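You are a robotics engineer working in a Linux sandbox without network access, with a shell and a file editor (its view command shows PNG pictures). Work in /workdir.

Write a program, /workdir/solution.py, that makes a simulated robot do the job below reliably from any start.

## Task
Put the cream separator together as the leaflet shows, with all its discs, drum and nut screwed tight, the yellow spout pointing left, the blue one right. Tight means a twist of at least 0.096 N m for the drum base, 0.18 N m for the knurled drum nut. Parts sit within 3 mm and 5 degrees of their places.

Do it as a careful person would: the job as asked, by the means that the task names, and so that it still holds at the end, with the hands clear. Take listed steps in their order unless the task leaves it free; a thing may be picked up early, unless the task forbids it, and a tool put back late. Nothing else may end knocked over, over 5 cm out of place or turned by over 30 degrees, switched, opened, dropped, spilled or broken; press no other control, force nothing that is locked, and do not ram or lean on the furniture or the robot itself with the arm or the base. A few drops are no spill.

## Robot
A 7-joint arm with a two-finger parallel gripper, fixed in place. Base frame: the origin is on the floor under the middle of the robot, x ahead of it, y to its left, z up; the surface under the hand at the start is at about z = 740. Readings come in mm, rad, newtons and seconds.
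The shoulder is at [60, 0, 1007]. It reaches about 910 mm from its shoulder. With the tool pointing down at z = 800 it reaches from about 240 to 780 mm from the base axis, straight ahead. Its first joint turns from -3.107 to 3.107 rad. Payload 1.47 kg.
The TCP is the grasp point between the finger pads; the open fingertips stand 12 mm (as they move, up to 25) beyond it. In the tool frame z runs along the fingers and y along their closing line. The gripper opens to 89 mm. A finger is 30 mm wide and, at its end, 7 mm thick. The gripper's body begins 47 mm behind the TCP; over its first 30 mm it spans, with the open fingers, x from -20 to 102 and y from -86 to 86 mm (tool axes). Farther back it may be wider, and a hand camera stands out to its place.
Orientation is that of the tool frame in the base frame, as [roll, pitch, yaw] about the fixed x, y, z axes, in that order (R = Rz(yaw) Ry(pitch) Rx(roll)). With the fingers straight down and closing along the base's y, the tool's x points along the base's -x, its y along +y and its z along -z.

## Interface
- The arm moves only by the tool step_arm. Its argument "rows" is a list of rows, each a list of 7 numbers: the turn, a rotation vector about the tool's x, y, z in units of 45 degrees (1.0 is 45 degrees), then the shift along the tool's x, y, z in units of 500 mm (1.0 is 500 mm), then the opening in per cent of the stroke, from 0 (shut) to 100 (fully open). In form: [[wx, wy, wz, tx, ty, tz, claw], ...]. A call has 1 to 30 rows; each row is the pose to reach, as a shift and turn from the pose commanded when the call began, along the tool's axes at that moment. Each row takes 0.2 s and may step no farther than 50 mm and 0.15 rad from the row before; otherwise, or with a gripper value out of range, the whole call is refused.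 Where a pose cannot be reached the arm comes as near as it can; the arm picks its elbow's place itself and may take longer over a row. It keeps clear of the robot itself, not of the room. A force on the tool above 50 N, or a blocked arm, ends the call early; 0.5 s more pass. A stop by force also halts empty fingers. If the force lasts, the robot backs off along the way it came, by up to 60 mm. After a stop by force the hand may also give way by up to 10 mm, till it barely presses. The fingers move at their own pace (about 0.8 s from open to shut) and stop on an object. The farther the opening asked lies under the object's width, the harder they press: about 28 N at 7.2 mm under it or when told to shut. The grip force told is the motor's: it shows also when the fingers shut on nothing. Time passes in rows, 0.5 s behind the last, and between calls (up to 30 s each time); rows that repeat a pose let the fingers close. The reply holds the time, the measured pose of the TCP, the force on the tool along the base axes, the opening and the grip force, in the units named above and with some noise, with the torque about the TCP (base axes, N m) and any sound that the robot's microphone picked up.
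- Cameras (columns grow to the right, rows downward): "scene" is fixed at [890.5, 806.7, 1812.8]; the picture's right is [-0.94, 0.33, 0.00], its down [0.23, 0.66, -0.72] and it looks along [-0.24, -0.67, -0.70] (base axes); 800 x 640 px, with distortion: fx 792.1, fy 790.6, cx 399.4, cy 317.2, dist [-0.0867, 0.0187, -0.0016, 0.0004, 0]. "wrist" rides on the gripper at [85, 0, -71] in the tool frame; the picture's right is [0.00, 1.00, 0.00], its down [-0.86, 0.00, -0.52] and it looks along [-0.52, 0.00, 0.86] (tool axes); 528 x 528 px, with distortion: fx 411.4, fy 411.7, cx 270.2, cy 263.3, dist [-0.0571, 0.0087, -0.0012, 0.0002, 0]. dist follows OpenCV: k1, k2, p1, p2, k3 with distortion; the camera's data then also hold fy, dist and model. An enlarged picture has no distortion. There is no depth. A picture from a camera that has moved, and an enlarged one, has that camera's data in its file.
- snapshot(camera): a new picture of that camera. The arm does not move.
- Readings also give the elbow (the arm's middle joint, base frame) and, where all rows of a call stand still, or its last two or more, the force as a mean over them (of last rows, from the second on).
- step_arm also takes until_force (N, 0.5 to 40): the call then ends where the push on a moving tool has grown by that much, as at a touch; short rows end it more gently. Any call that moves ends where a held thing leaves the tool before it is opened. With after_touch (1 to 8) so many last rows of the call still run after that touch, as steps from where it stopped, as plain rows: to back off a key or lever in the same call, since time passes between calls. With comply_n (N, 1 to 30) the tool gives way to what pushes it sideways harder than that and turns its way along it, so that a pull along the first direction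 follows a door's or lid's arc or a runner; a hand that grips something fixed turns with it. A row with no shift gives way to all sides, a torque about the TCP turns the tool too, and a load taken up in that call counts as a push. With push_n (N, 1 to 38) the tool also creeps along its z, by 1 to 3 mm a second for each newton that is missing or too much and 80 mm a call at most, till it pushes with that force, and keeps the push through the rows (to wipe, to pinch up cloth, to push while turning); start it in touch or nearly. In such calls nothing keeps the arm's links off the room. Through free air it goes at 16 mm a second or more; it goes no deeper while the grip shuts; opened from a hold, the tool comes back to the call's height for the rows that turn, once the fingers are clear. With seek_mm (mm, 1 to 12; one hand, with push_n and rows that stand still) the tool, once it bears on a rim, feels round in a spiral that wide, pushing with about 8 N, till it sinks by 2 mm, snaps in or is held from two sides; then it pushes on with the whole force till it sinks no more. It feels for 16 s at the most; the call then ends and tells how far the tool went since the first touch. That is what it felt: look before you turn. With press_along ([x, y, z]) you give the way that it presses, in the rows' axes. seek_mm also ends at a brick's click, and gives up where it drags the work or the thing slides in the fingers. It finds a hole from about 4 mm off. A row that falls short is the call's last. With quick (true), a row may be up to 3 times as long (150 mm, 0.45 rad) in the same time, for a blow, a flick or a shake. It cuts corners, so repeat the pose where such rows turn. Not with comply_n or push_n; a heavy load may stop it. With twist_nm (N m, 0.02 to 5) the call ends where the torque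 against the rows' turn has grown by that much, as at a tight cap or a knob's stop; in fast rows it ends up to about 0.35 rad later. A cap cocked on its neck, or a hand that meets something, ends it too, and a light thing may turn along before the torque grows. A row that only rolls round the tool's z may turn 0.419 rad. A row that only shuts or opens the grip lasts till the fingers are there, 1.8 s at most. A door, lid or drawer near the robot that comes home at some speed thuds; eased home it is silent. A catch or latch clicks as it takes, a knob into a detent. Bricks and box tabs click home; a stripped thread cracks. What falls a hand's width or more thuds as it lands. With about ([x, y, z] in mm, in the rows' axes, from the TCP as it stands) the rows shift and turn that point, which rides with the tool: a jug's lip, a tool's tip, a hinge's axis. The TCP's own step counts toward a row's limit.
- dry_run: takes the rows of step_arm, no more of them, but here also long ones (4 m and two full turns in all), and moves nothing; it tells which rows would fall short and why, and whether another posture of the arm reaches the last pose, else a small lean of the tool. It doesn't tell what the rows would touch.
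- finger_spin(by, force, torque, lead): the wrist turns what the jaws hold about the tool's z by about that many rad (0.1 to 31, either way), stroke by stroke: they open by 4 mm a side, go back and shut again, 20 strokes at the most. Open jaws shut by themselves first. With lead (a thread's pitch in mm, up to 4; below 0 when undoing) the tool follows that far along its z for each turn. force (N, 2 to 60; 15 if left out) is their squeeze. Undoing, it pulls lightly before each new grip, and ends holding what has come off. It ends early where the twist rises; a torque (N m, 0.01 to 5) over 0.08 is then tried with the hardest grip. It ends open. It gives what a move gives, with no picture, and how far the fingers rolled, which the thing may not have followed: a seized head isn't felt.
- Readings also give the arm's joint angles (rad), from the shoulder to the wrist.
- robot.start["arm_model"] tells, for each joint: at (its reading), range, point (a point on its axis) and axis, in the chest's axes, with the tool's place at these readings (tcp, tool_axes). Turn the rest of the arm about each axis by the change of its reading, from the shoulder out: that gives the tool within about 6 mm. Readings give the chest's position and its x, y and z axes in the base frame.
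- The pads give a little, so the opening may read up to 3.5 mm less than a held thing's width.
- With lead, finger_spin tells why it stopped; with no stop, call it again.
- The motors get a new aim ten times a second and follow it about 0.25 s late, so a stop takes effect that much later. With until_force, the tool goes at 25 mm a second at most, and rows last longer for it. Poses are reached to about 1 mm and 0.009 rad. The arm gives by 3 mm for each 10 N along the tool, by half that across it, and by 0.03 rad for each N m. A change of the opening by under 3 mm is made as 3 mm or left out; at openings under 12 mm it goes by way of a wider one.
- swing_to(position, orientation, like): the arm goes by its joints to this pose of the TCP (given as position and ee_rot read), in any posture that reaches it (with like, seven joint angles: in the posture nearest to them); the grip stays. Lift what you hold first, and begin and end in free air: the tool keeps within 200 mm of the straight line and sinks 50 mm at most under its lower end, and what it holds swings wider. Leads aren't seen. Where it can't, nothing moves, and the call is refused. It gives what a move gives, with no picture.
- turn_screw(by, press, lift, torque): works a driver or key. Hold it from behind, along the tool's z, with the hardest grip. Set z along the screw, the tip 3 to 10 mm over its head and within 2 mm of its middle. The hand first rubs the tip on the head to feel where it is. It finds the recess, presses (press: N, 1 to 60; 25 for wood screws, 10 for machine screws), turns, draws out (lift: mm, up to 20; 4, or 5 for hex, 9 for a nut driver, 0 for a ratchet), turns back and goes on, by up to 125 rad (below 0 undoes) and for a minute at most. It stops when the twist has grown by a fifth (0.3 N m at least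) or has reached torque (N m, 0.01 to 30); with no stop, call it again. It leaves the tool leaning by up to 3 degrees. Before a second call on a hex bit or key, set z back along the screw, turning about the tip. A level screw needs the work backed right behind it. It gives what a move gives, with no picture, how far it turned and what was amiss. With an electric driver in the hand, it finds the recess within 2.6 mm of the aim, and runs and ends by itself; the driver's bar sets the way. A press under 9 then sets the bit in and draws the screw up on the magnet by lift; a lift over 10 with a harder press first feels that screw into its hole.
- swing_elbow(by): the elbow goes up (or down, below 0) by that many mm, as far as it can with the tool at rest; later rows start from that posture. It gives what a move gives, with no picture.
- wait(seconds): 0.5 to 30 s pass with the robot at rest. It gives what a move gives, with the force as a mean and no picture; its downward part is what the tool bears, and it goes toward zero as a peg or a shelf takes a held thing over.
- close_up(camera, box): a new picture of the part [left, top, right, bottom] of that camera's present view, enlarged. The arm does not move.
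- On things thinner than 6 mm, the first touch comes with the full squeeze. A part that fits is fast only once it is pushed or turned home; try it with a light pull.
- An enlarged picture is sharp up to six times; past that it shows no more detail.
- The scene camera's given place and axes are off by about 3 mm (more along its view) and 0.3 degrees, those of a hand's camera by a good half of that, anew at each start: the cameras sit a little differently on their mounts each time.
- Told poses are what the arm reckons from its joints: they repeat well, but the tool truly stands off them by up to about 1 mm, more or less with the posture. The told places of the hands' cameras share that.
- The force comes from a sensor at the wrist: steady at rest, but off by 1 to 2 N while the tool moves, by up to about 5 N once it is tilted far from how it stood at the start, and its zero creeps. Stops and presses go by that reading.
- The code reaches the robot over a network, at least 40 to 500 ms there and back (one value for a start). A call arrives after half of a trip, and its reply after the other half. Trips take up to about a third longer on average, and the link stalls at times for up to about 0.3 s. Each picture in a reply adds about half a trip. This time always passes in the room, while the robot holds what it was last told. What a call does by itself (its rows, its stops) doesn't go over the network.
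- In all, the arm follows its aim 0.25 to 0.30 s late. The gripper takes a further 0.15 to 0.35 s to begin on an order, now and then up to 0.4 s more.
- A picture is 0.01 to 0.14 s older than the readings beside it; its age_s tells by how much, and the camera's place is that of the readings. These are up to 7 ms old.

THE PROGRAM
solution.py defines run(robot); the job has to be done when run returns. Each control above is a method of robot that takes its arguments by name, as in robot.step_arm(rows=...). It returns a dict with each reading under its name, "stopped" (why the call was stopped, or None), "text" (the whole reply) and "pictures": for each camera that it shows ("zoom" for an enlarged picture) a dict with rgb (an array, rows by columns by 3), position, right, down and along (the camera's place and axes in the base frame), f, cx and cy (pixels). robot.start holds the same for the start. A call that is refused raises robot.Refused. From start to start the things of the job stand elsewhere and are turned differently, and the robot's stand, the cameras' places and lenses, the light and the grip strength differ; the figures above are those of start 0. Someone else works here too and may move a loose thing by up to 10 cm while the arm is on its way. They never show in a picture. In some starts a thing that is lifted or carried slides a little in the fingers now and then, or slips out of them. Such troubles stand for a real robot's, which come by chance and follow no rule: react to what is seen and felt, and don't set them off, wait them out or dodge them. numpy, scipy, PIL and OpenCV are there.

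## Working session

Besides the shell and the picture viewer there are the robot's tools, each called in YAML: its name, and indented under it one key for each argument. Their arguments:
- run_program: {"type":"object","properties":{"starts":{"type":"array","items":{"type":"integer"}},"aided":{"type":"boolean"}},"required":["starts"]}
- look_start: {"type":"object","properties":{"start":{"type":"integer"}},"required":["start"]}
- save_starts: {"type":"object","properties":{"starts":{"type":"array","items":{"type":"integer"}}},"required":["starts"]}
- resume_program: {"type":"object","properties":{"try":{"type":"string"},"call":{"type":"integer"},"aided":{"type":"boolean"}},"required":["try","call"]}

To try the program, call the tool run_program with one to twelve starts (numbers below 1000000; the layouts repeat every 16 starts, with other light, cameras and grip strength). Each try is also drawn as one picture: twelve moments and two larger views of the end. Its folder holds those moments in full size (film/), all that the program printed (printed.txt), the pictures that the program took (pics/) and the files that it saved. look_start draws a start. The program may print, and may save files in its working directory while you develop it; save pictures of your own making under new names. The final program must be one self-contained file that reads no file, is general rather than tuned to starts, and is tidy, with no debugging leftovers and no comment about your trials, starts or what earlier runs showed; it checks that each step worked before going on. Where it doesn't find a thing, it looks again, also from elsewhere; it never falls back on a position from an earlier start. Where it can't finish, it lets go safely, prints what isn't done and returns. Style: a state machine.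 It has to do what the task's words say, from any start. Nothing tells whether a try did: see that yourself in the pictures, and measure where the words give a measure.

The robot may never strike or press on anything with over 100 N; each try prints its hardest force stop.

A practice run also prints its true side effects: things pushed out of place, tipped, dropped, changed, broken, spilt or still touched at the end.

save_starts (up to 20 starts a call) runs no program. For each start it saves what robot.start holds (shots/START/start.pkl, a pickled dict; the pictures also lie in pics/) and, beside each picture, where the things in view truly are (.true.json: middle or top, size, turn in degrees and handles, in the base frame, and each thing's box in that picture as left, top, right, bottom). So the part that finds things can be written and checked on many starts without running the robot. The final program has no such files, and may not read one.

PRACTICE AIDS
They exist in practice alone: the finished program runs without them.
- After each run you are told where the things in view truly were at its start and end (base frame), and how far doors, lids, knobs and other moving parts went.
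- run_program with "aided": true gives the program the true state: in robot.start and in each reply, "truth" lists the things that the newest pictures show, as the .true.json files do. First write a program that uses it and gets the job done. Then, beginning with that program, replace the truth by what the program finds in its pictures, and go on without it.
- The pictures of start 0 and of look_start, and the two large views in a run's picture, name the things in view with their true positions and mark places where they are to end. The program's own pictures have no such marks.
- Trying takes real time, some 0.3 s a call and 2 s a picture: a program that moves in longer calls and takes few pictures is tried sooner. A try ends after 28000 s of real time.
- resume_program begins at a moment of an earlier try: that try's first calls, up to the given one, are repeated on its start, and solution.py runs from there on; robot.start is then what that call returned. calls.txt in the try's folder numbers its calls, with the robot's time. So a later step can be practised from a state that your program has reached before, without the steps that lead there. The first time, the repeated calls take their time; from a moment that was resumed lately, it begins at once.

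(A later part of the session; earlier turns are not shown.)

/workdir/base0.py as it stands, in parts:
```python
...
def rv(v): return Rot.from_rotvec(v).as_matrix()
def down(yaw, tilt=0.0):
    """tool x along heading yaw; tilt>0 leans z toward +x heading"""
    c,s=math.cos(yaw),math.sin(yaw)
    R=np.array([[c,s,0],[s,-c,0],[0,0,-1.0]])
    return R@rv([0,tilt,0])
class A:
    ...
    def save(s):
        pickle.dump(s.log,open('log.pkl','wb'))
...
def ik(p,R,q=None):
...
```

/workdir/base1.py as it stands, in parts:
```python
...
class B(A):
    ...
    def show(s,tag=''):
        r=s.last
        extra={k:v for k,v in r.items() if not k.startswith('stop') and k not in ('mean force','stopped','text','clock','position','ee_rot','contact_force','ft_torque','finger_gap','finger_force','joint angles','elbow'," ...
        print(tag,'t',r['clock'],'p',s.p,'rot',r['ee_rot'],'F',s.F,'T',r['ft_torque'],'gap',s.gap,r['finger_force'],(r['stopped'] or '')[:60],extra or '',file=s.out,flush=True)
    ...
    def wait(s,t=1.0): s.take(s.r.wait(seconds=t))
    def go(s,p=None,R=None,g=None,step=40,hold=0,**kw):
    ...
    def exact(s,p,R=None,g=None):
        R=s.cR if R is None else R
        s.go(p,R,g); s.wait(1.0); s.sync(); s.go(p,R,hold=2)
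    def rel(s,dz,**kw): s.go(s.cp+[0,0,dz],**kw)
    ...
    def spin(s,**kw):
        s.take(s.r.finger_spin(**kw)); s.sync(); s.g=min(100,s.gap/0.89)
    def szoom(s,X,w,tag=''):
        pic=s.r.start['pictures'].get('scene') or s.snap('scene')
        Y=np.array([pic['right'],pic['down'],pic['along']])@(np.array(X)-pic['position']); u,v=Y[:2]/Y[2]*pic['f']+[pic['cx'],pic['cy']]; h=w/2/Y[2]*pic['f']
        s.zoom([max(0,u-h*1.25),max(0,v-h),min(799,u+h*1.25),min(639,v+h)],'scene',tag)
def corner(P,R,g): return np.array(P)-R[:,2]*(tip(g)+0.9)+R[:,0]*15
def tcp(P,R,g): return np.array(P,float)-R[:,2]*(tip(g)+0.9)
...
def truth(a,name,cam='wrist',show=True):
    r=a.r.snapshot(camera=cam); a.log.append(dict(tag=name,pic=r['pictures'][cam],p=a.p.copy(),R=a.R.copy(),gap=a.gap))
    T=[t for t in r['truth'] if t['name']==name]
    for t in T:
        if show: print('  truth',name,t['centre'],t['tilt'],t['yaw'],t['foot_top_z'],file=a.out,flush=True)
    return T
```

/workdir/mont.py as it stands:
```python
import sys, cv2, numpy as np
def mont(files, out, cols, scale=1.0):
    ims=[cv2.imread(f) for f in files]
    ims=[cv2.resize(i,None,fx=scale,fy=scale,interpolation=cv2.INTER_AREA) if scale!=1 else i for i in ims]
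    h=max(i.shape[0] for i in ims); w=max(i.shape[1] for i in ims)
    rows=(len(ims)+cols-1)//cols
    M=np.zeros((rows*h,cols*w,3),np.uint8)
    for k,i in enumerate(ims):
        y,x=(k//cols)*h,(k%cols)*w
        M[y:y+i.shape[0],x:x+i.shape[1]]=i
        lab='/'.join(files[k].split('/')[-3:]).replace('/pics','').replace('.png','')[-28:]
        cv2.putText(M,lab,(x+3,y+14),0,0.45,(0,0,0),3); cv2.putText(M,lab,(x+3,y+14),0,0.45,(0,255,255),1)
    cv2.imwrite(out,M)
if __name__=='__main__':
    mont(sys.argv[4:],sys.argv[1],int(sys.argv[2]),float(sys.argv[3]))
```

```bash
cd /workdir && cat runs/013_start5/out.txt | cut -c1-170; python3 mont.py v/a.png 3 0.6 runs/013_start5/pics/*zoom.png
```

```text
side t 137.4 p [ 480.2   99.8 1120.1] rot [-2.692, 0.004, 0.827] F [0.1 0.  0.2] T [-0.01, -0.04, 0.04] gap 4.5 0.0  
side t 144.6 p [ 480.   100.3 1120.2] rot [2.689, 0.003, -2.316] F [-0.1 -0.2  0.4] T [0.0, -0.09, 0.02] gap 4.5 0.0  
front t 153.4 p [ 480.2   99.8 1119.7] rot [3.14, -0.454, 2.395] F [0.2 0.2 0.2] T [-0.04, -0.04, 0.06] gap 4.5 0.1  
  truth rubber ring [298.0, -161.0, 748.0] 9 -104.0 [739.0, 756.0]
  truth rubber ring [298.0, -161.0, 748.0] 9 -104.0 [739.0, 756.0]
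  truth rubber ring [298.0, -161.0, 748.0] 9 -104.0 [739.0, 756.0]
at t 172.0 p [ 328.3 -168.8  778.7] rot [2.923, -0.772, 1.728] F [-0.1 -0.8  0.1] T [0.09, -0.1, 0.07] gap 20.5 0.0  
  truth rubber ring [298.0, -161.0, 748.0] 9 -104.0 [739.0, 756.0]
shut t 174.1 p [ 328.5 -168.9  778.6] rot [2.923, -0.771, 1.719] F [-0.2 -0.7  0.2] T [0.05, -0.11, 0.06] gap 4.5 25.8  
  truth rubber ring [297.0, -162.0, 748.0] 7 -103.0 [742.0, 755.0]
lift t 177.1 p [ 328.9 -168.4  793.1] rot [2.923, -0.771, 1.719] F [-0.2 -0.7 -0.3] T [0.09, -0.12, 0.04] gap 4.5 25.9  
  truth rubber ring [297.0, -161.0, 763.0] 7 -103.0 [756.0, 770.0]
lift t 178.9 p [ 328.9 -168.7  993.1] rot [2.924, -0.773, 1.724] F [-0.1 -0.8 -0.2] T [0.1, -0.11, 0.07] gap 4.5 25.8  
  truth rubber ring [298.0, -162.0, 963.0] 8 -103.0 [956.0, 970.0]
over t 183.8 p [ 491.4  -46.3 1003.2] rot [3.136, -0.78, 0.003] F [ 0.7 -1.9 -0.4] T [0.27, 0.03, 0.16] gap 4.5 25.5  
  truth rubber ring [498.0, -12.0, 978.0] 2 168.0 [974.0, 981.0]
  truth rubber ring [497.0, -11.0, 868.0] 1 168.0 [865.0, 871.0]
touch -0.5 t 191.2 p [490.9 -45.5 873.7] rot [3.138, -0.787, 0.007] F [ 0.  -1.6  1. ] T [0.28, 0.04, 0.15] gap 3.8 26.3 stopped in row 9: the force on the tool changed b
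  truth rubber ring [497.0, -11.0, 848.0] 1 168.0 [845.0, 851.0]
  truth rubber ring [498.0, -11.0, 840.0] 0 169.0 [838.0, 842.0]
  truth rubber ring [498.0, -11.0, 840.0] 0 169.0 [838.0, 842.0]
```

View /workdir/v/a.png

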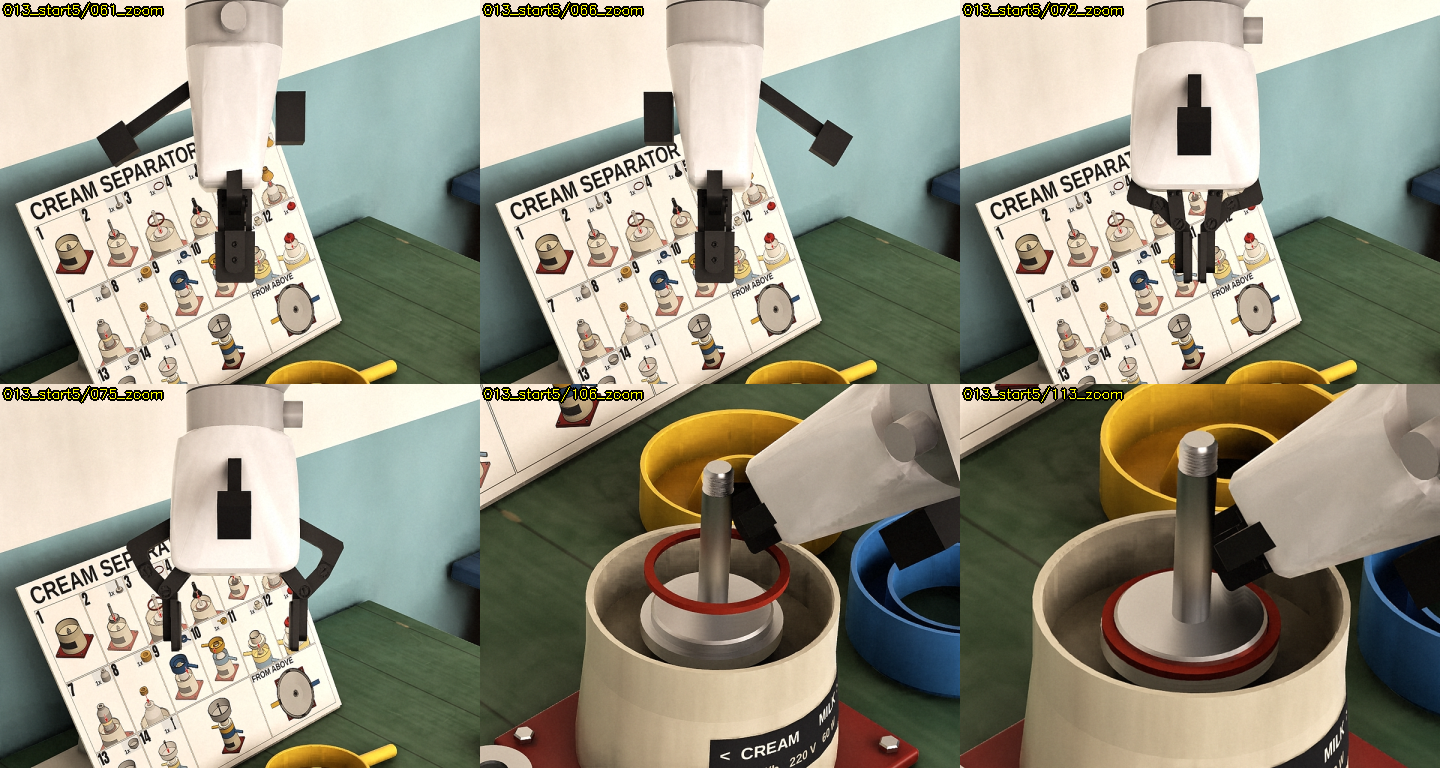

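```bash
cd /workdir
cat > e9.py <<'EOF'
def near(a,name,xy,cam='wrist'):
    T=truth(a,name,cam,False); t=min(T,key=lambda t:np.hypot(t['centre'][0]-xy[0],t['centre'][1]-xy[1]))
    print('  truth',name,t['centre'],t['tilt'],t['foot_top_z'],file=a.out,flush=True); return np.array(t['centre'][:2]+[740.])
def run(robot):
    a=B(robot); a.rel(80)
    R=down(0); a.go(tcp([339,-1,960],R,22),R,g=44)
    P=near(a,'disc cone',[339,-1]); p=tcp(P+[0,0,38],R,22); a.exact(p+[0,0,45]); P=near(a,'disc cone',P); p=tcp(P+[0,0,38],R,22)
    a.go(p,step=10,until_force=4); a.wait(.5); a.go(g=0); a.show('shut'); a.rel(190); near(a,'disc cone',P)
    p=tcp(H+[0,0,105+38],R,22)
    a.exact(p+[0.8,0,95]); near(a,'disc cone',H)
    a.rel(-100,step=4,until_force=5); a.show('touch %.1f'%(a.p[2]-p[2])); near(a,'disc cone',H)
    a.go(g=36,hold=2); a.rel(90); near(a,'disc cone',H)
    D=[(286,237),(286,365),(353,508),(429,278),(386,379),(520,472),(542,251)]
    for k,xy in enumerate(D):
        yaw=math.atan2(xy[1],xy[0]-60)+(0.0 if k>1 else 1.0)
        R=down(yaw,0.785); P=np.array([*xy,740.])
        a.go(corner(P+[0,0,220],R,7),R,g=0); P=near(a,'separator disc',xy)
        p=corner(P+[0,0,23.4-[3,3,4,4,2.5,3.5,3.5][k]],R,7)
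        a.exact(p+[0,0,20]); P2=near(a,'separator disc',P)
        if np.linalg.norm(P2-P)>3: p+=P2-P; a.exact(p+[0,0,20]); P=P2
        a.go(p,step=4,until_force=3); a.wait(.5); a.go(g=13,hold=3); a.show('disc%d open'%k); a.rel(15,step=5); near(a,'separator disc',P)
        a.rel(200); R=down(0,0.785); p=corner(H+[0,0,190.2],R,7)
        a.go(p+[0,0,45],R); a.exact(p+[0,0,30]); near(a,'separator disc',H)
        a.rel(-32,step=4,until_force=2.5); a.show('touch %.1f'%(a.p[2]-p[2])); a.wait(.5); near(a,'separator disc',H)
        a.go(g=0,hold=3); a.rel(50); truth(a,'-'); a.szoom(H+[0,0,150],160)
    print([(t['centre'],t['tilt']) for t in truth(a,'separator disc','scene',False)],file=a.out)
    a.save()
EOF
cat base0.py base1.py e9.py > solution.py; tail -1 runs/013_start5/calls.txt
```

```text
98 196.1 s snapshot
```

resume_program:
  try: "runs/013_start5"
  call: 98
  aided: true

```text
start 5: the program ran to its end; ended at 435 s after 197 calls; force stops 0; side effects: none; picture: runs/014_start5/film.png
truly, at the start (base frame, mm): rubber ring middle [298.0, -161.0, 748.0], turned -104.0 degrees; disc cone middle [339.0, -1.0, 773.0], turned 112.0 degrees; separator disc middle [286.0, 237.0, 752.0], turned -96.0 degrees; separator disc middle [286.0, 365.0, 752.0], turned 80.0 degrees; separator disc middle [353.0, 508.0, 752.0], turned 173.0 degrees; separator disc middle [429.0, 278.0, 752.0], turned -115.0 degrees; separator disc middle [386.0, 379.0, 752.0], turned -131.0 degrees; separator disc middle [520.0, 472.0, 752.0], turned -125.0 degrees; separator disc middle [542.0, 251.0, 752.0], turned 123.0 degrees; brass disc middle [533.0, 361.0, 758.0], turned -104.0 degrees; drum cover middle [501.0, 142.0, 778.0], turned -92.0 degrees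; milk spout middle [483.0, -239.0, 764.0], turned -79.0 degrees; cream spout middle [650.0, -235.0, 760.0], turned -89.0 degrees; float chamber middle [419.0, -453.0, 767.0], turned -179.0 degrees; float middle [298.0, -374.0, 754.0], turned 174.0 degrees; separator bowl middle [746.0, 253.0, 791.0], turned 65.0 degrees
truly, at the end (base frame, mm): rubber ring middle [498.0, -11.0, 840.0], turned 169.0 degrees; disc cone middle [498.0, -10.0, 878.0], turned 107.0 degrees; separator disc middle [498.0, -10.0, 861.0], turned 154.0 degrees; separator disc middle [498.0, -10.0, 865.0], turned -34.0 degrees; separator disc middle [498.0, -10.0, 869.0], turned 110.0 degrees; separator disc middle [498.0, -10.0, 873.0], turned -148.0 degrees; separator disc middle [498.0, -10.0, 878.0], turned -177.0 degrees; separator disc middle [498.0, -10.0, 882.0], turned -171.0 degrees; separator disc middle [498.0, -10.0, 886.0], turned 99.0 degrees; brass disc middle [533.0, 361.0, 758.0], turned -104.0 degrees; drum cover middle [501.0, 142.0, 778.0], turned -92.0 degrees; milk spout middle [483.0, -239.0, 764.0], turned -79.0 degrees; cream spout middle [650.0, -235.0, 760.0], turned -89.0 degrees; float chamber middle [419.0, -453.0, 767.0], turned -179.0 degrees; float middle [298.0, -374.0, 754.0], turned 174.0 degrees; separator bowl middle [746.0, 253.0, 791.0], turned 65.0 degrees
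```

```bash
cd /workdir && cat runs/014_start5/out.txt | sed 's/rot \[[^]]*\]//; s/T \[[^]]*\]//; s/separator //' | cut -c1-150; python3 mont.py v/a.png 4 0.5 runs/014_start5/pics/*zoom.png
```

```text
  truth disc cone [339.0, -1.0, 773.0] 0 [740.0, 806.0]
  truth disc cone [339.0, -1.0, 773.0] 0 [740.0, 806.0]
shut t 208.9 p [339.3  -1.4 804.1]  F [ 0.4 -0.4  0.5]  gap 22.1 28.0  
  truth disc cone [339.0, -2.0, 963.0] 0 [930.0, 996.0]
  truth disc cone [499.0, -10.0, 972.0] 0 [939.0, 1005.0]
touch 83.4 t 217.3 p [499.1  -9.6 992.3]  F [ 0.  -0.8 -0.3]  gap 22.1 28.1 stopped in row 5: the force on the tool changed by as much a 
  truth disc cone [499.0, -10.0, 961.0] 1 [928.0, 995.0]
  truth disc cone [498.0, -10.0, 878.0] 0 [845.0, 911.0]
  truth disc [286.0, 237.0, 752.0] 0 [740.0, 763.0]
  truth disc [286.0, 237.0, 752.0] 0 [740.0, 763.0]
disc0 open t 233.7 p [288.4 229.4 789.1]  F [ 0.  -0.5  1.5]  gap 12.8 0.0  
  truth disc [286.0, 236.0, 766.0] 0 [754.0, 778.0]
  truth disc [498.0, -11.0, 952.0] 0 [940.0, 963.0]
touch 0.7 t 247.4 p [490.5 -10.6 959.6]  F [ 0.4 -1.6  0.2]  gap 12.5 0.0 stopped in row 8: the force on the tool changed by as much a 
  truth disc [497.0, -11.0, 922.0] 0 [910.0, 934.0]
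  truth disc [286.0, 365.0, 752.0] 0 [740.0, 763.0]
  truth disc [286.0, 365.0, 752.0] 0 [740.0, 763.0]
disc1 open t 266.2 p [288.8 358.1 788.2]  F [0.  0.  1.1]  gap 12.5 0.1  
  truth disc [286.0, 363.0, 767.0] 1 [755.0, 779.0]
  truth disc [498.0, -10.0, 861.0] 0 [849.0, 873.0]
touch 0.6 t 279.5 p [490.9  -9.2 959.5]  F [ 0.5 -1.6  0.3]  gap 12.5 0.1 stopped in row 8: the force on the tool changed by as much a 
  truth disc [498.0, -10.0, 861.0] 0 [849.0, 873.0]
  truth disc [353.0, 508.0, 752.0] 0 [740.0, 763.0]
  truth disc [353.0, 508.0, 752.0] 0 [740.0, 763.0]
disc2 open t 297.9 p [348.9 502.  788.6]  F [ 0.  -1.5 -0.3]  gap 12.5 0.1  
  truth disc [353.0, 508.0, 767.0] 0 [755.0, 779.0]
  truth disc [498.0, -10.0, 861.0] 0 [849.0, 873.0]
touch 0.9 t 311.3 p [491.3  -9.6 959.8]  F [ 0.7 -1.7  0. ]  gap 12.5 0.1 stopped in row 8: the force on the tool changed by as much a 
  truth disc [498.0, -10.0, 861.0] 0 [849.0, 873.0]
  truth disc [429.0, 278.0, 752.0] 0 [740.0, 763.0]
  truth disc [429.0, 278.0, 752.0] 0 [740.0, 763.0]
disc3 open t 328.5 p [423.4 273.  787.9]  F [ 0.  -1.1 -0.2]  gap 12.5 0.0  
  truth disc [429.0, 277.0, 767.0] 0 [755.0, 778.0]
  truth disc [498.0, -10.0, 861.0] 0 [849.0, 873.0]
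touch 0.6 t 340.8 p [491.1  -9.6 959.5]  F [ 0.6 -1.5 -0.1]  gap 12.5 0.1 stopped in row 8: the force on the tool changed by as much a 
  truth disc [498.0, -10.0, 861.0] 0 [849.0, 873.0]
  truth disc [386.0, 379.0, 752.0] 0 [740.0, 763.0]
  truth disc [386.0, 379.0, 752.0] 0 [740.0, 763.0]
disc4 open t 358.7 p [381.5 372.8 790. ]  F [ 0.  -1.2 -0.6]  gap 12.5 0.0  
  truth disc [387.0, 378.0, 766.0] 0 [755.0, 778.0]
  truth disc [498.0, -10.0, 861.0] 0 [849.0, 873.0]
touch 0.6 t 371.1 p [491.1  -9.8 959.5]  F [ 0.1 -1.5  0.3]  gap 12.5 0.0 stopped in row 8: the force on the tool changed by as much a 
  truth disc [498.0, -10.0, 861.0] 0 [849.0, 873.0]
  truth disc [520.0, 472.0, 752.0] 0 [740.0, 763.0]
  truth disc [520.0, 472.0, 752.0] 0 [740.0, 763.0]
disc5 open t 388.8 p [514.9 466.5 789.3]  F [-0.4 -1.3 -0.3]  gap 12.5 0.0  
  truth disc [520.0, 471.0, 766.0] 0 [754.0, 778.0]
  truth disc [498.0, -10.0, 861.0] 0 [849.0, 873.0]
touch 0.9 t 401.4 p [491.3 -10.6 959.8]  F [-0.2 -1.6  0. ]  gap 12.5 0.0 stopped in row 8: the force on the tool changed by as much a 
  truth disc [498.0, -10.0, 861.0] 0 [849.0, 873.0]
  truth disc [542.0, 251.0, 752.0] 0 [740.0, 763.0]
  truth disc [542.0, 251.0, 752.0] 0 [740.0, 763.0]
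disc6 open t 418.1 p [535.8 247.7 789. ]  F [-0.2 -0.7  0.2]  gap 12.5 0.0  
  truth disc [541.0, 249.0, 766.0] 0 [754.0, 778.0]
  truth disc [498.0, -10.0, 861.0] 0 [849.0, 873.0]
touch 0.8 t 429.7 p [491.4 -10.4 959.7]  F [-0.2 -1.3  0.2]  gap 12.5 0.1 stopped in row 8: the force on the tool changed by as much a 
  truth disc [498.0, -10.0, 861.0] 0 [849.0, 873.0]
[([498.0, -10.0, 861.0], 0), ([498.0, -10.0, 865.0], 0), ([498.0, -10.0, 869.0], 0), ([498.0, -10.0, 873.0], 0), ([498.0, -10.0, 878.0], 0), ([498.0, 
```

View /workdir/v/a.png

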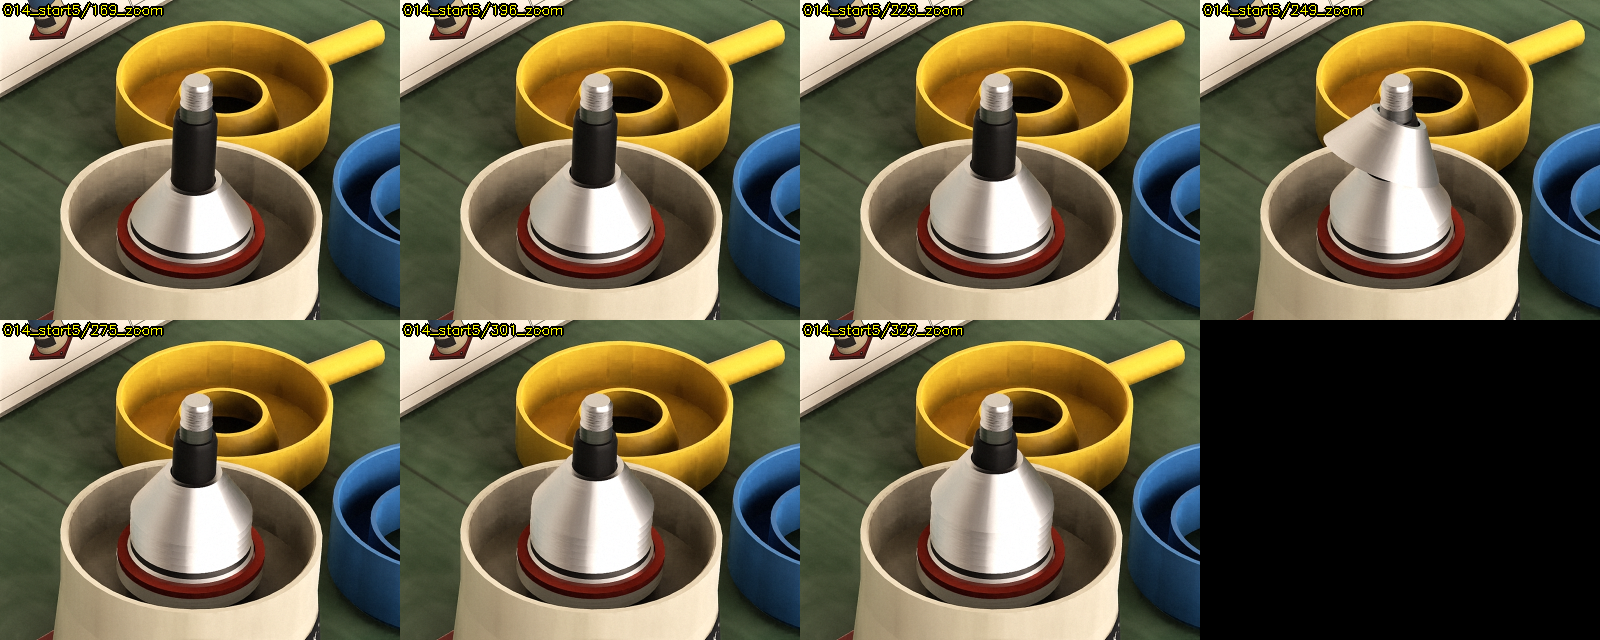

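```bash
cd /workdir
sed -i 's/^def run(robot):/def run_(robot):/' e9.py; python3 - <<'EOF'
s=open('/workdir/e9.py').read().split('def run_')[0]
open('/workdir/base1.py','a').write(s)
EOF
cat > e10.py <<'EOF'
def pick(a,name,xy,z,w,yaw=0,off=(0,0,0),op=None,top=300,R=None):
    R=down(yaw) if R is None else R; P=np.array([*xy,740.]); off=np.array(off,float)
    a.go(a.cp*[1,1,0]+[0,0,max(a.cp[2],740+top)]); a.go(tcp(P+off+[0,0,top],R,w),R,g=op or min(89,w+20))
    if name: P=near(a,name,xy)
    a.exact(tcp(P+off+[0,0,z+45],R,w)); truth(a,'-')
    a.go(tcp(P+off+[0,0,z],R,w),step=10,until_force=4); a.show('at'); a.wait(.5); a.go(g=0); a.wait(.5); a.show('shut'); a.rel(20,step=10); a.wait(.5); a.show('up'); a.rel(top-z-20)
    if name: near(a,name,P)
def place(a,name,z,w,fall,yaw=0,off=(0,0,0),R=None,op=None,f=6,**kw):
    R=down(yaw) if R is None else R; p=tcp(H+off+[0,0,z],R,w)
    a.go(p*[1,1,0]+[0,0,max(a.cp[2],p[2]+fall)],R); a.exact(p+[0,0,fall]); truth(a,'-')
    if name: near(a,name,H)
    a.rel(-fall-6,step=5,until_force=f,**kw); a.show('touch %.1f'%(a.p[2]-p[2]))
    if name: near(a,name,H)
    if op is not False:
        a.go(g=op or min(89,w+12),hold=2); a.rel(70); a.szoom(H+[0,0,z-20],220)
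        if name: near(a,name,H)
def run(robot):
    a=B(robot); a.rel(40)
    pick(a,'brass disc',(533,361),25,29,0.6); place(a,'brass disc',138+25,29,60,comply_n=2)
    pick(a,'drum cover',(501,142),63.5,41,0.3); place(a,'drum cover',102+63.5,41,95,comply_n=2,f=8)
    pick(a,None,(322,-251.4),2.5,33,-0.3); place(a,None,190+2.5,33,15,op=False)
    for i in range(4):
        z=a.p[2]; a.spin(by=31,force=20,torque=0.26,lead=1.5); a.show('spin %.1f'%(a.p[2]-z))
        if a.last['stopped']: break
    a.go(g=50); a.rel(70); a.szoom(H+[0,0,170],120); truth(a,'-')
    a.save()
EOF
cat base0.py base1.py e10.py > solution.py; tail -1 runs/014_start5/calls.txt
```

```text
295 434.6 s snapshot
```

resume_program:
  try: "runs/014_start5"
  call: 295
  aided: true

```text
start 5: the program ran to its end; ended at 709 s after 81 calls; force stops 0; side effects: none; picture: runs/015_start5/film.png
truly, at the start (base frame, mm): rubber ring middle [298.0, -161.0, 748.0], turned -104.0 degrees; disc cone middle [339.0, -1.0, 773.0], turned 112.0 degrees; separator disc middle [286.0, 237.0, 752.0], turned -96.0 degrees; separator disc middle [286.0, 365.0, 752.0], turned 80.0 degrees; separator disc middle [353.0, 508.0, 752.0], turned 173.0 degrees; separator disc middle [429.0, 278.0, 752.0], turned -115.0 degrees; separator disc middle [386.0, 379.0, 752.0], turned -131.0 degrees; separator disc middle [520.0, 472.0, 752.0], turned -125.0 degrees; separator disc middle [542.0, 251.0, 752.0], turned 123.0 degrees; brass disc middle [533.0, 361.0, 758.0], turned -104.0 degrees; drum cover middle [501.0, 142.0, 778.0], turned -92.0 degrees; milk spout middle [483.0, -239.0, 764.0], turned -79.0 degrees; cream spout middle [650.0, -235.0, 760.0], turned -89.0 degrees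; float chamber middle [419.0, -453.0, 767.0], turned -179.0 degrees; float middle [298.0, -374.0, 754.0], turned 174.0 degrees; separator bowl middle [746.0, 253.0, 791.0], turned 65.0 degrees
truly, at the end (base frame, mm): rubber ring middle [498.0, -11.0, 840.0], turned 160.0 degrees; drum cover middle [499.0, -10.0, 880.0], turned -118.0 degrees; milk spout middle [483.0, -239.0, 764.0], turned -79.0 degrees; cream spout middle [650.0, -235.0, 760.0], turned -89.0 degrees; float chamber middle [419.0, -453.0, 767.0], turned -179.0 degrees; float middle [298.0, -374.0, 754.0], turned 174.0 degrees; separator bowl middle [746.0, 253.0, 791.0], turned 65.0 degrees; milk tap middle [548.0, -455.0, 805.0], turned -90.0 degrees; drum base middle [498.0, -10.0, 881.0], turned -104.0 degrees; knurled drum nut middle [498.0, -10.0, 925.0], turned 164.0 degrees; separator leaflet middle [871.0, -174.0, 873.0], turned -87.0 degrees
```

```bash
cd /workdir && cat > o.sh <<'EOF'
cat runs/$1*/out.txt | sed 's/rot \[[^]]*\]//; s/separator //; s/stopped in row \([0-9]*\): the force on the tool.*/FORCE\1/' | cut -c1-${2:-170}
EOF
sh o.sh 015 230; python3 mont.py v/a.png 4 0.5 runs/015_start5/pics/*zoom.png
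```

```text
  truth brass disc [533.0, 361.0, 758.0] 0 [740.0, 775.0]
at t 446.6 p [533.5 361.4 790.2]  F [-0.3  0.1 -0.1] T [0.0, -0.04, 0.0] gap 49.3 0.0  
shut t 450.3 p [533.8 361.4 790.8]  F [-0.1  0.   0.2] T [0.05, -0.03, 0.0] gap 28.2 28.3  
up t 452.5 p [533.3 360.8 810.5]  F [-0.1  0.1 -0.5] T [0.01, -0.02, -0.01] gap 28.2 27.9  
  truth brass disc [533.0, 360.0, 1033.0] 0 [1015.0, 1050.0]
  truth brass disc [498.0, -11.0, 956.0] 0 [938.0, 974.0]
touch -0.4 t 465.4 p [499.1  -9.5 928.2]  F [-0.6 -0.5  0.6] T [0.11, -0.1, 0.0] gap 28.2 28.1 FORCE14
  truth brass disc [498.0, -10.0, 896.0] 0 [878.0, 914.0]
  truth brass disc [498.0, -10.0, 896.0] 0 [878.0, 914.0]
  truth drum cover [501.0, 142.0, 778.0] 0 [740.0, 817.0]
at t 478.9 p [500.7 141.8 827.3]  F [-0.4  0.   0.1] T [0.01, -0.06, 0.0] gap 61.1 0.1  
shut t 483.2 p [500.9 142.1 827.8]  F [-0.7  0.2  0. ] T [0.01, -0.08, 0.0] gap 40.6 28.1  
up t 485.4 p [500.3 142.1 848.1]  F [-0.5 -0.5 -1.4] T [0.09, -0.08, -0.01] gap 40.6 27.9  
  truth drum cover [502.0, 141.0, 1015.0] 0 [977.0, 1054.0]
  truth drum cover [500.0, -11.0, 976.0] 0 [937.0, 1014.0]
touch 12.6 t 497.6 p [498.1  -9.7 942.8]  F [-1.4 -0.4 -0.6] T [0.09, -0.07, 0.0] gap 40.6 27.7 FORCE20
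  truth drum cover [498.0, -10.0, 893.0] 2 [854.0, 933.0]
  truth drum cover [499.0, -10.0, 880.0] 0 [842.0, 918.0]
at t 511.7 p [ 321.4 -252.3  767.7]  F [-0.2 -0.3 -0.3] T [0.08, -0.02, 0.0] gap 53.1 0.0  
shut t 515.4 p [ 321.5 -252.4  768.1]  F [-0.4 -0.2  0. ] T [0.05, -0.12, 0.01] gap 32.6 27.7  
up t 517.6 p [ 321.1 -252.3  787.8]  F [-0.6 -0.4 -0.9] T [0.07, -0.09, -0.01] gap 32.6 28.4  
touch 0.4 t 528.2 p [498.9  -9.7 958.3]  F [-1.3 -0.5 -0.2] T [0.09, -0.06, 0.0] gap 32.6 27.8 FORCE5
spin -3.4 t 593.6 p [498.2  -9.9 954.9]  F [-0.6 -0.5 -0.3] T [0.08, -0.09, 0.0] gap 50.6 0.0  {'fingers rolled': 18.326, 'strokes': 7}
spin -3.2 t 659.4 p [498.6  -9.2 951.7]  F [-0.2 -0.7 -0.2] T [0.11, -0.02, 0.0] gap 50.6 0.2  {'fingers rolled': 15.708, 'strokes': 6}
spin -1.0 t 706.4 p [497.9  -9.8 950.7]  F [-0.4 -0.2  0.1] T [0.04, -0.06, -0.02] gap 50.6 0.0 the twist at the wrist rose to the torque asked for {'fingers rolled': 6.318, 'strokes': 5}
```

View /workdir/v/a.png

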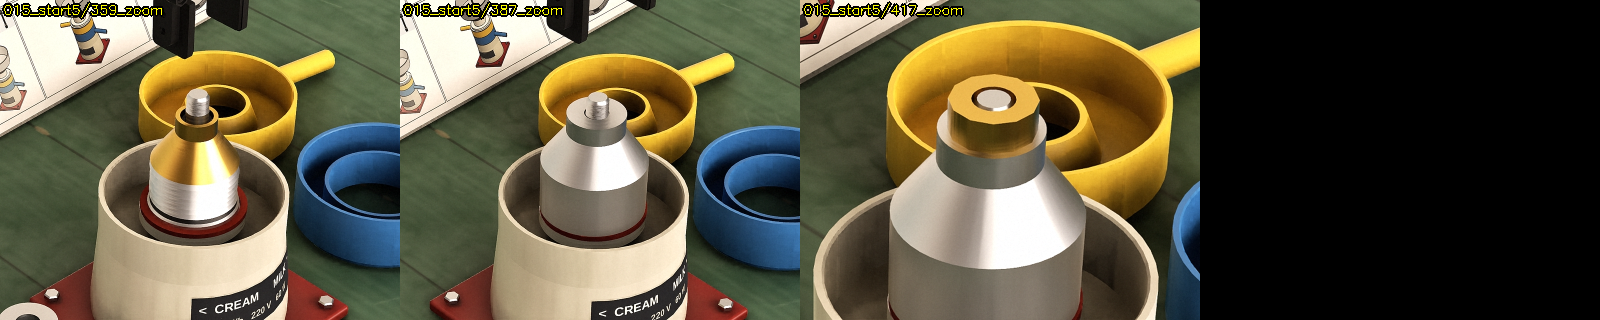

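```bash
cd /workdir
python3 - <<'EOF'
s=open('/workdir/e10.py').read().split('def run(')[0]
open('/workdir/base1.py','a').write(s)
EOF
cat > e11.py <<'EOF'
def hd(a): return np.array([math.cos(a),math.sin(a),0])
def run(robot):
    a=B(robot); a.rel(40)
    # blue: grip opposite the tube
    t=math.radians(-79); T=truth(a,'milk spout')
    pick(a,None,(476.4,-200.3),36,5,t+math.pi/2,-63.3*hd(t),op=12,top=260); truth(a,'milk spout'); a.szoom([476,-200,980],300)
    place(a,None,107.5+36,5,95,0,(0,63.3,0),op=12); truth(a,'milk spout')
    t=math.radians(-89)
    pick(a,None,(650.3,-195),27,5,t,63.3*hd(t-math.pi/2),op=16,top=280); truth(a,'cream spout')
    a.go(R=down(0)); 
    place(a,None,152+27,5,55,math.pi/2,(63.3,0,0),op=16); truth(a,'cream spout')
    a.go(R=down(0))
    pick(a,'float chamber',(419,-453),38,75,-0.8,top=330); place(a,'float chamber',189+38,75,30)
    pick(a,'float',(298,-374),14,13,-1.0,top=330); place(a,'float',207+14,13,50)
    y=math.atan2(253,746-60)
    R=down(y+math.pi/2); R=rv(-hd(y+math.pi/2)*math.radians(9.5))@R
    print('z',R[:,2],ik(tcp(np.array([746,253,740+82])-95.3*hd(y),R,6),R),file=a.out)
    a.rel(50); a.go([550,100,1150],down(y))
    pick(a,None,(746,253),82,6,off=-95.3*hd(y),R=R,op=24,top=380); truth(a,'separator bowl','scene'); a.szoom([746,253,1080],330)
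    R=rv([0,0,-y-math.pi/2])@R
    place(a,None,233+82,6,45,off=(0,95.3,0),R=R,op=20); truth(a,'separator bowl','scene')
    a.go(R=down(0))
    pick(a,None,(549.3,-455),106,22,-0.7,top=440); a.show('plug'); a.szoom([549,-455,1120],200)
    place(a,None,243+106,22,40,f=8)
    print([(t['name'],t['centre'],t['tilt'],t['yaw'],t['foot_top_z']) for t in robot.snapshot(camera='scene')['truth']],file=a.out)
    a.save()
EOF
cat base0.py base1.py e11.py > solution.py; tail -1 runs/015_start5/calls.txt
```

```text
376 708.7 s snapshot
```

resume_program:
  try: "runs/015_start5"
  call: 376
  aided: true

```text
start 5: the program ran to its end; ended at 756 s after 168 calls; force stops 0; side effects: none; picture: runs/016_start5/film.png
truly, at the start (base frame, mm): rubber ring middle [298.0, -161.0, 748.0], turned -104.0 degrees; disc cone middle [339.0, -1.0, 773.0], turned 112.0 degrees; separator disc middle [286.0, 237.0, 752.0], turned -96.0 degrees; separator disc middle [286.0, 365.0, 752.0], turned 80.0 degrees; separator disc middle [353.0, 508.0, 752.0], turned 173.0 degrees; separator disc middle [429.0, 278.0, 752.0], turned -115.0 degrees; separator disc middle [386.0, 379.0, 752.0], turned -131.0 degrees; separator disc middle [520.0, 472.0, 752.0], turned -125.0 degrees; separator disc middle [542.0, 251.0, 752.0], turned 123.0 degrees; brass disc middle [533.0, 361.0, 758.0], turned -104.0 degrees; drum cover middle [501.0, 142.0, 778.0], turned -92.0 degrees; milk spout middle [483.0, -239.0, 764.0], turned -79.0 degrees; cream spout middle [650.0, -235.0, 760.0], turned -89.0 degrees; float chamber middle [419.0, -453.0, 767.0], turned -179.0 degrees; float middle [298.0, -374.0, 754.0], turned 174.0 degrees; separator bowl middle [746.0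, 253.0, 791.0], turned 65.0 degrees
truly, at the end (base frame, mm): rubber ring middle [498.0, -11.0, 840.0], turned 169.0 degrees; disc cone middle [498.0, -10.0, 878.0], turned 107.0 degrees; separator disc middle [497.0, -10.0, 861.0], turned 154.0 degrees; separator disc middle [497.0, -10.0, 865.0], turned -33.0 degrees; separator disc middle [497.0, -10.0, 869.0], turned 111.0 degrees; separator disc middle [497.0, -10.0, 873.0], turned -147.0 degrees; separator disc middle [497.0, -10.0, 878.0], turned -176.0 degrees; separator disc middle [498.0, -11.0, 886.0], turned 99.0 degrees; brass disc middle [531.0, 359.0, 758.0], turned -113.0 degrees; drum cover middle [540.0, 125.0, 778.0], turned -94.0 degrees; milk spout middle [498.0, -49.0, 869.0], turned -90.0 degrees; cream spout middle [652.0, -235.0, 760.0], turned -91.0 degrees; float chamber middle [354.0, 11.0, 786.0], turned 172.0 degrees; float middle [326.0, 93.0, 754.0], turned 34.0 degrees; separator bowl middle [417.0, 133.0, 792.0], turned -42.0 degrees; milk tap middle [533.0, 26.0, 897.0], turned -65.0 degrees
```

```bash
cd /workdir && sh o.sh 016 900; python3 mont.py v/a.png 4 0.5 runs/016_start5/pics/*zoom.png
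```

```text
  truth milk spout [483.0, -239.0, 764.0] 0 -79.0 [740.0, 789.0]
at t 547.8 p [ 464.3 -138.6  802.3]  F [-0.4 -0.3  0.2] T [0.06, -0.06, 0.0] gap 12.2 0.1  
shut t 551.3 p [ 464.3 -138.4  802.2]  F [-0.5 -0.3  0.2] T [0.07, -0.12, 0.0] gap 5.1 26.7  
up t 553.5 p [ 463.9 -138.3  822. ]  F [-0.4 -0.4 -0.9] T [0.15, -0.04, 0.0] gap 5.1 26.4  
  truth milk spout [484.0, -240.0, 988.0] 0 -79.0 [963.0, 1013.0]
touch 0.1 t 566.5 p [499.6  53.2 909.1]  F [-0.8 -0.7  0.2] T [0.19, -0.17, 0.01] gap 5.1 26.5 FORCE21
  truth milk spout [499.0, -52.0, 869.0] 0 -88.0 [845.0, 894.0]
at t 581.4 p [ 587.1 -196.1  791.9]  F [-0.8 -0.1 -0.1] T [0.04, -0.13, 0.0] gap 16.0 0.1  
shut t 585.2 p [ 587.1 -196.2  792.3]  F [-0.7 -0.1 -0.1] T [0.05, -0.1, 0.01] gap 5.1 27.2  
up t 587.4 p [ 586.7 -196.6  812.1]  F [-0.7 -0.3 -0.9] T [0.06, -0.07, 0.0] gap 5.1 26.9  
  truth cream spout [652.0, -235.0, 760.0] 0 -91.0 [740.0, 781.0]
touch -6.1 t 603.0 p [562.4 -10.4 938.4]  F [-0.8 -0.6 -0.1] T [0.1, -0.13, -0.01] gap 0.0 22.6  
  truth cream spout [652.0, -235.0, 760.0] 0 -91.0 [740.0, 781.0]
  truth float chamber [419.0, -453.0, 767.0] 0 [740.0, 794.0]
at t 621.4 p [ 419.  -453.   795.3]  F [-0.3 -0.8  0. ] T [0.13, -0.05, 0.01] gap 89.0 0.1  
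shut t 625.7 p [ 419.3 -453.2  796. ]  F [-0.5 -0.7 -0.1] T [0.13, -0.1, 0.0] gap 74.9 27.7  
up t 628.1 p [ 419.2 -453.1  815.9]  F [-0.4 -0.6 -1. ] T [0.12, -0.07, -0.01] gap 74.9 27.1  
  truth float chamber [420.0, -454.0, 1058.0] 0 [1031.0, 1085.0]
  truth float chamber [499.0, -11.0, 986.0] 0 [958.0, 1013.0]
touch -6.2 t 641.7 p [498.3 -10.1 978.7]  F [-0.3 -0.7 -0.5] T [0.12, -0.05, -0.01] gap 74.9 27.7  
  truth float chamber [499.0, -11.0, 950.0] 0 [922.0, 977.0]
  truth float chamber [499.0, -11.0, 943.0] 0 [916.0, 970.0]
  truth float [298.0, -374.0, 754.0] 0 [740.0, 768.0]
at t 657.7 p [ 298.2 -373.9  780.1]  F [-0.4 -0.8 -0.2] T [0.13, -0.07, 0.0] gap 32.6 0.1  
shut t 661.4 p [ 298.1 -374.   780.4]  F [-0.2 -0.7 -0.2] T [0.1, -0.05, 0.0] gap 12.8 27.9  
up t 663.8 p [ 297.9 -373.8  799.9]  F [ 0.  -0.4 -0.3] T [0.07, -0.01, -0.01] gap 12.8 27.9  
  truth float [297.0, -376.0, 1069.0] 0 [1055.0, 1084.0]
  truth float [499.0, -11.0, 1009.0] 0 [995.0, 1024.0]
touch -6.4 t 677.5 p [497.7 -10.1 980.4]  F [-0.6 -0.8  0. ] T [0.13, -0.1, -0.01] gap 12.8 27.4  
  truth float [498.0, -11.0, 954.0] 0 [940.0, 968.0]
  truth float [498.0, -11.0, 948.0] 0 [934.0, 962.0]
z [ 0.15  0.06 -0.99] [ 0.35  0.55 -0.    1.68 -0.    0.74 -1.57]
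at t 695.3 p [653.2 218.9 847.4]  F [ 0.1 -1.  -0.6] T [0.17, -0.01, 0.02] gap 25.0 0.2  
shut t 699.0 p [652.9 219.1 847.3]  F [-0.4 -0.5 -0.1] T [0.07, 0.06, 0.03] gap 6.1 27.3  
up t 701.2 p [652.2 219.  866.8]  F [ 0.1 -0.9 -2.3] T [0.07, 0.22, 0.03] gap 6.1 27.5  
  truth bowl [746.0, 253.0, 1089.0] 0 66.0 [1037.0, 1141.0]
touch -5.6 t 715.9 p [ 498.    88.5 1074.6]  F [ 0.1 -0.4 -1.9] T [0.33, 0.01, -0.02] gap 6.1 27.8  
  truth bowl [498.0, -9.0, 1014.0] 0 -45.0 [963.0, 1065.0]
at t 732.8 p [ 548.7 -455.1  871.8]  F [-0.5 -0.6  0.2] T [0.1, -0.08, 0.01] gap 41.9 0.1  
shut t 737.0 p [ 548.8 -455.2  872. ]  F [-0.3 -0.8  0.2] T [0.1, -0.05, 0.01] gap 22.1 27.8  
up t 739.2 p [ 549.1 -455.2  891.5]  F [-0.1 -0.4 -0.2] T [0.07, -0.03, -0.01] gap 22.1 27.9  
plug t 740.9 p [ 548.  -454.1 1030.7]  F [-0.4 -0.9 -0.6] T [0.16, -0.06, 0.0] gap 22.1 27.9  {'out of reach, approached as far as the arm can': 'row 4 (row 4: the arm is stretched; short by 19.0 mm and 0.0 rad)'}
touch -11.5 t 752.2 p [ 498.4  -10.5 1103.4]  F [-0.3 -0.9  0. ] T [0.15, -0.04, 0.01] gap 21.8 28.0  
[('rubber ring', [498.0, -11.0, 840.0], 0, 169.0, [838.0, 842.0]), ('disc cone', [498.0, -10.0, 878.0], 0, 107.0, [845.0, 911.0]), ('disc', [497.0, -10.0, 861.0], 0, 154.0, [849.0, 873.0]), ('separator disc', [497.0, -10.0, 865.0], 0, -33.0, [853.0, 877.0]), ('separator disc', [497.0, -10.0, 869.0], 0, 111.0, [858.0, 881.0]), ('separator disc', [497.0, -10.0, 873.0], 0, -147.0, [862.0, 885.0]), ('separator disc', [497.0, -10.0, 878.0], 0, -176.0, [866.0, 889.0]), ('separator disc', [497.0, -10.0, 882.0], 0, -171.0, [870.0, 894.0]), ('separator disc', [498.0, -11.0, 886.0], 0, 99.0, [874.0, 898.0]), ('brass disc', [531.0, 359.0, 758.0], 0, -113.0, [740.0, 776.0]), ('drum cover', [540.0, 125.0, 778.0], 0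, -94.0, [740.0, 817.0]), ('milk spout', [498.0, -49.0, 869.0], 0, -90.0, [845.0, 894.0]), ('cream spout', [652.0, -235.0, 760.0], 0, -91.0, [740.0, 781.0]), ('float chamber', [354.0, 11.0,
```

View /workdir/v/a.png

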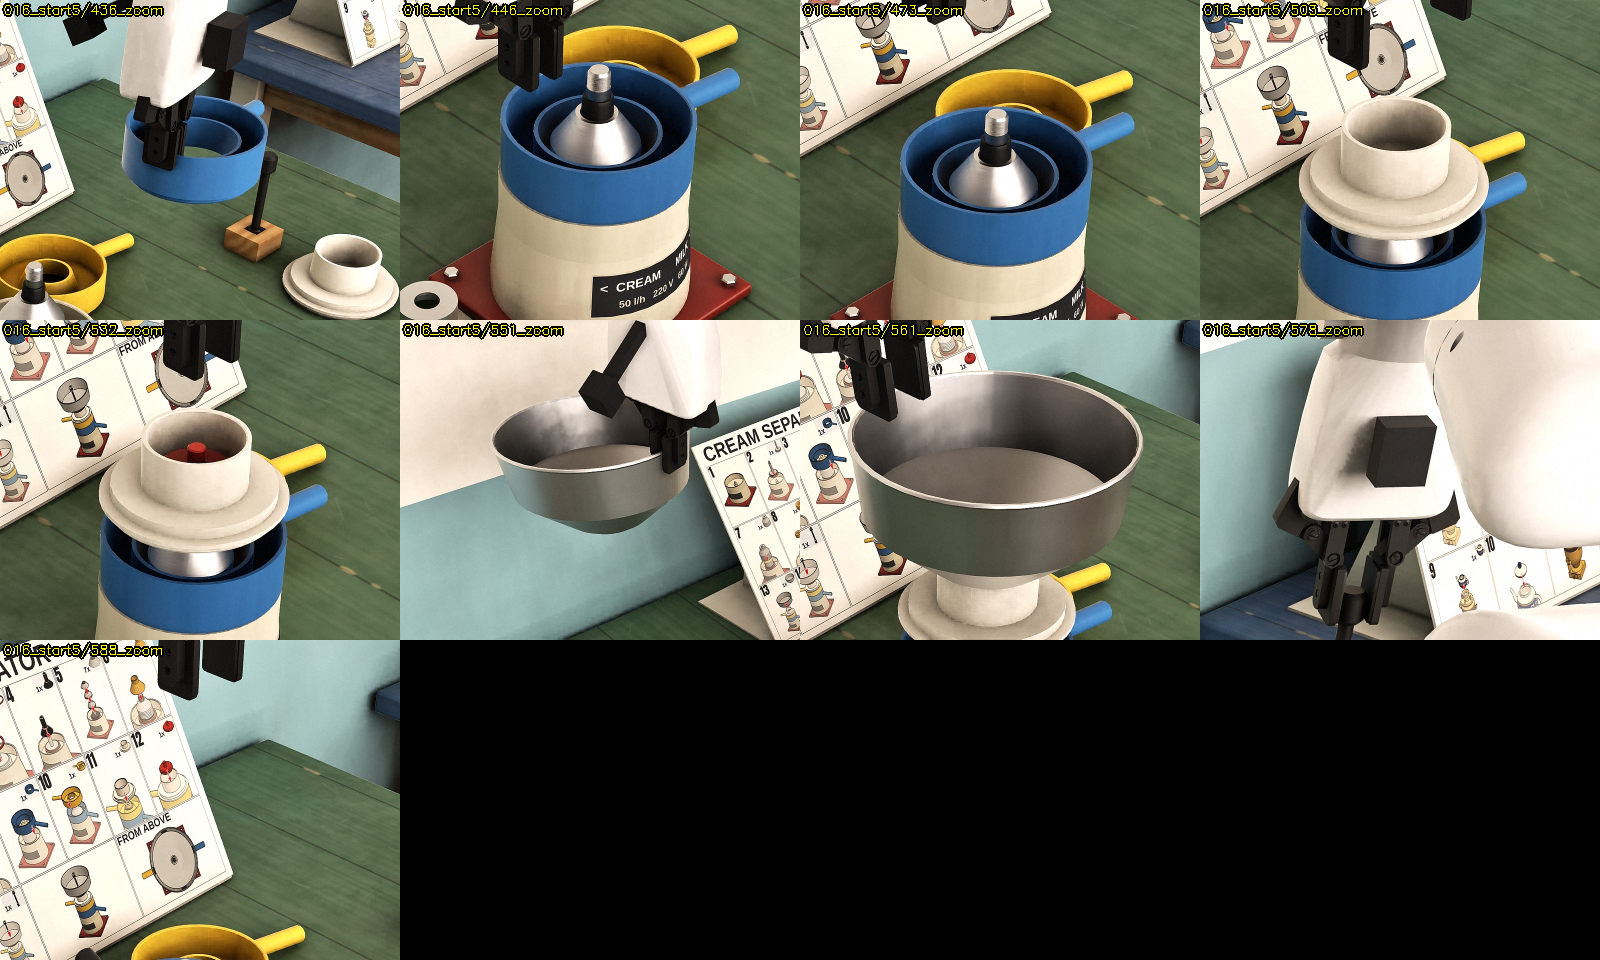

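```bash
cd /workdir
python3 - <<'EOF'
import json,glob
for n in range(16):
    for c in ('scene','wrist'):
        T=json.load(open(f'shots/{n}/pics/000_{c}.true.json'))
        T=T['things'] if isinstance(T,dict) else T
        b=[t for t in T if t['name']=='drum base']
        if b: print(n,c,{k:b[0][k] for k in ('centre','yaw','tilt','foot_top_z','box')}); break
EOF
ls runs/016_start5/ runs/016_start5/film | head -30; grep -n "left\|stopped" runs/016_start5/calls.txt | head
```

```text
runs/016_start5/:
calls.txt
film
film.png
log.pkl
out.txt
pics
printed.txt
solution.py

runs/016_start5/film:
00_434s.png
01_482s.png
02_536s.png
03_556s.png
04_600s.png
05_639s.png
06_679s.png
07_704s.png
08_719s.png
09_719s.png
10_755s.png
11_756s.png
```

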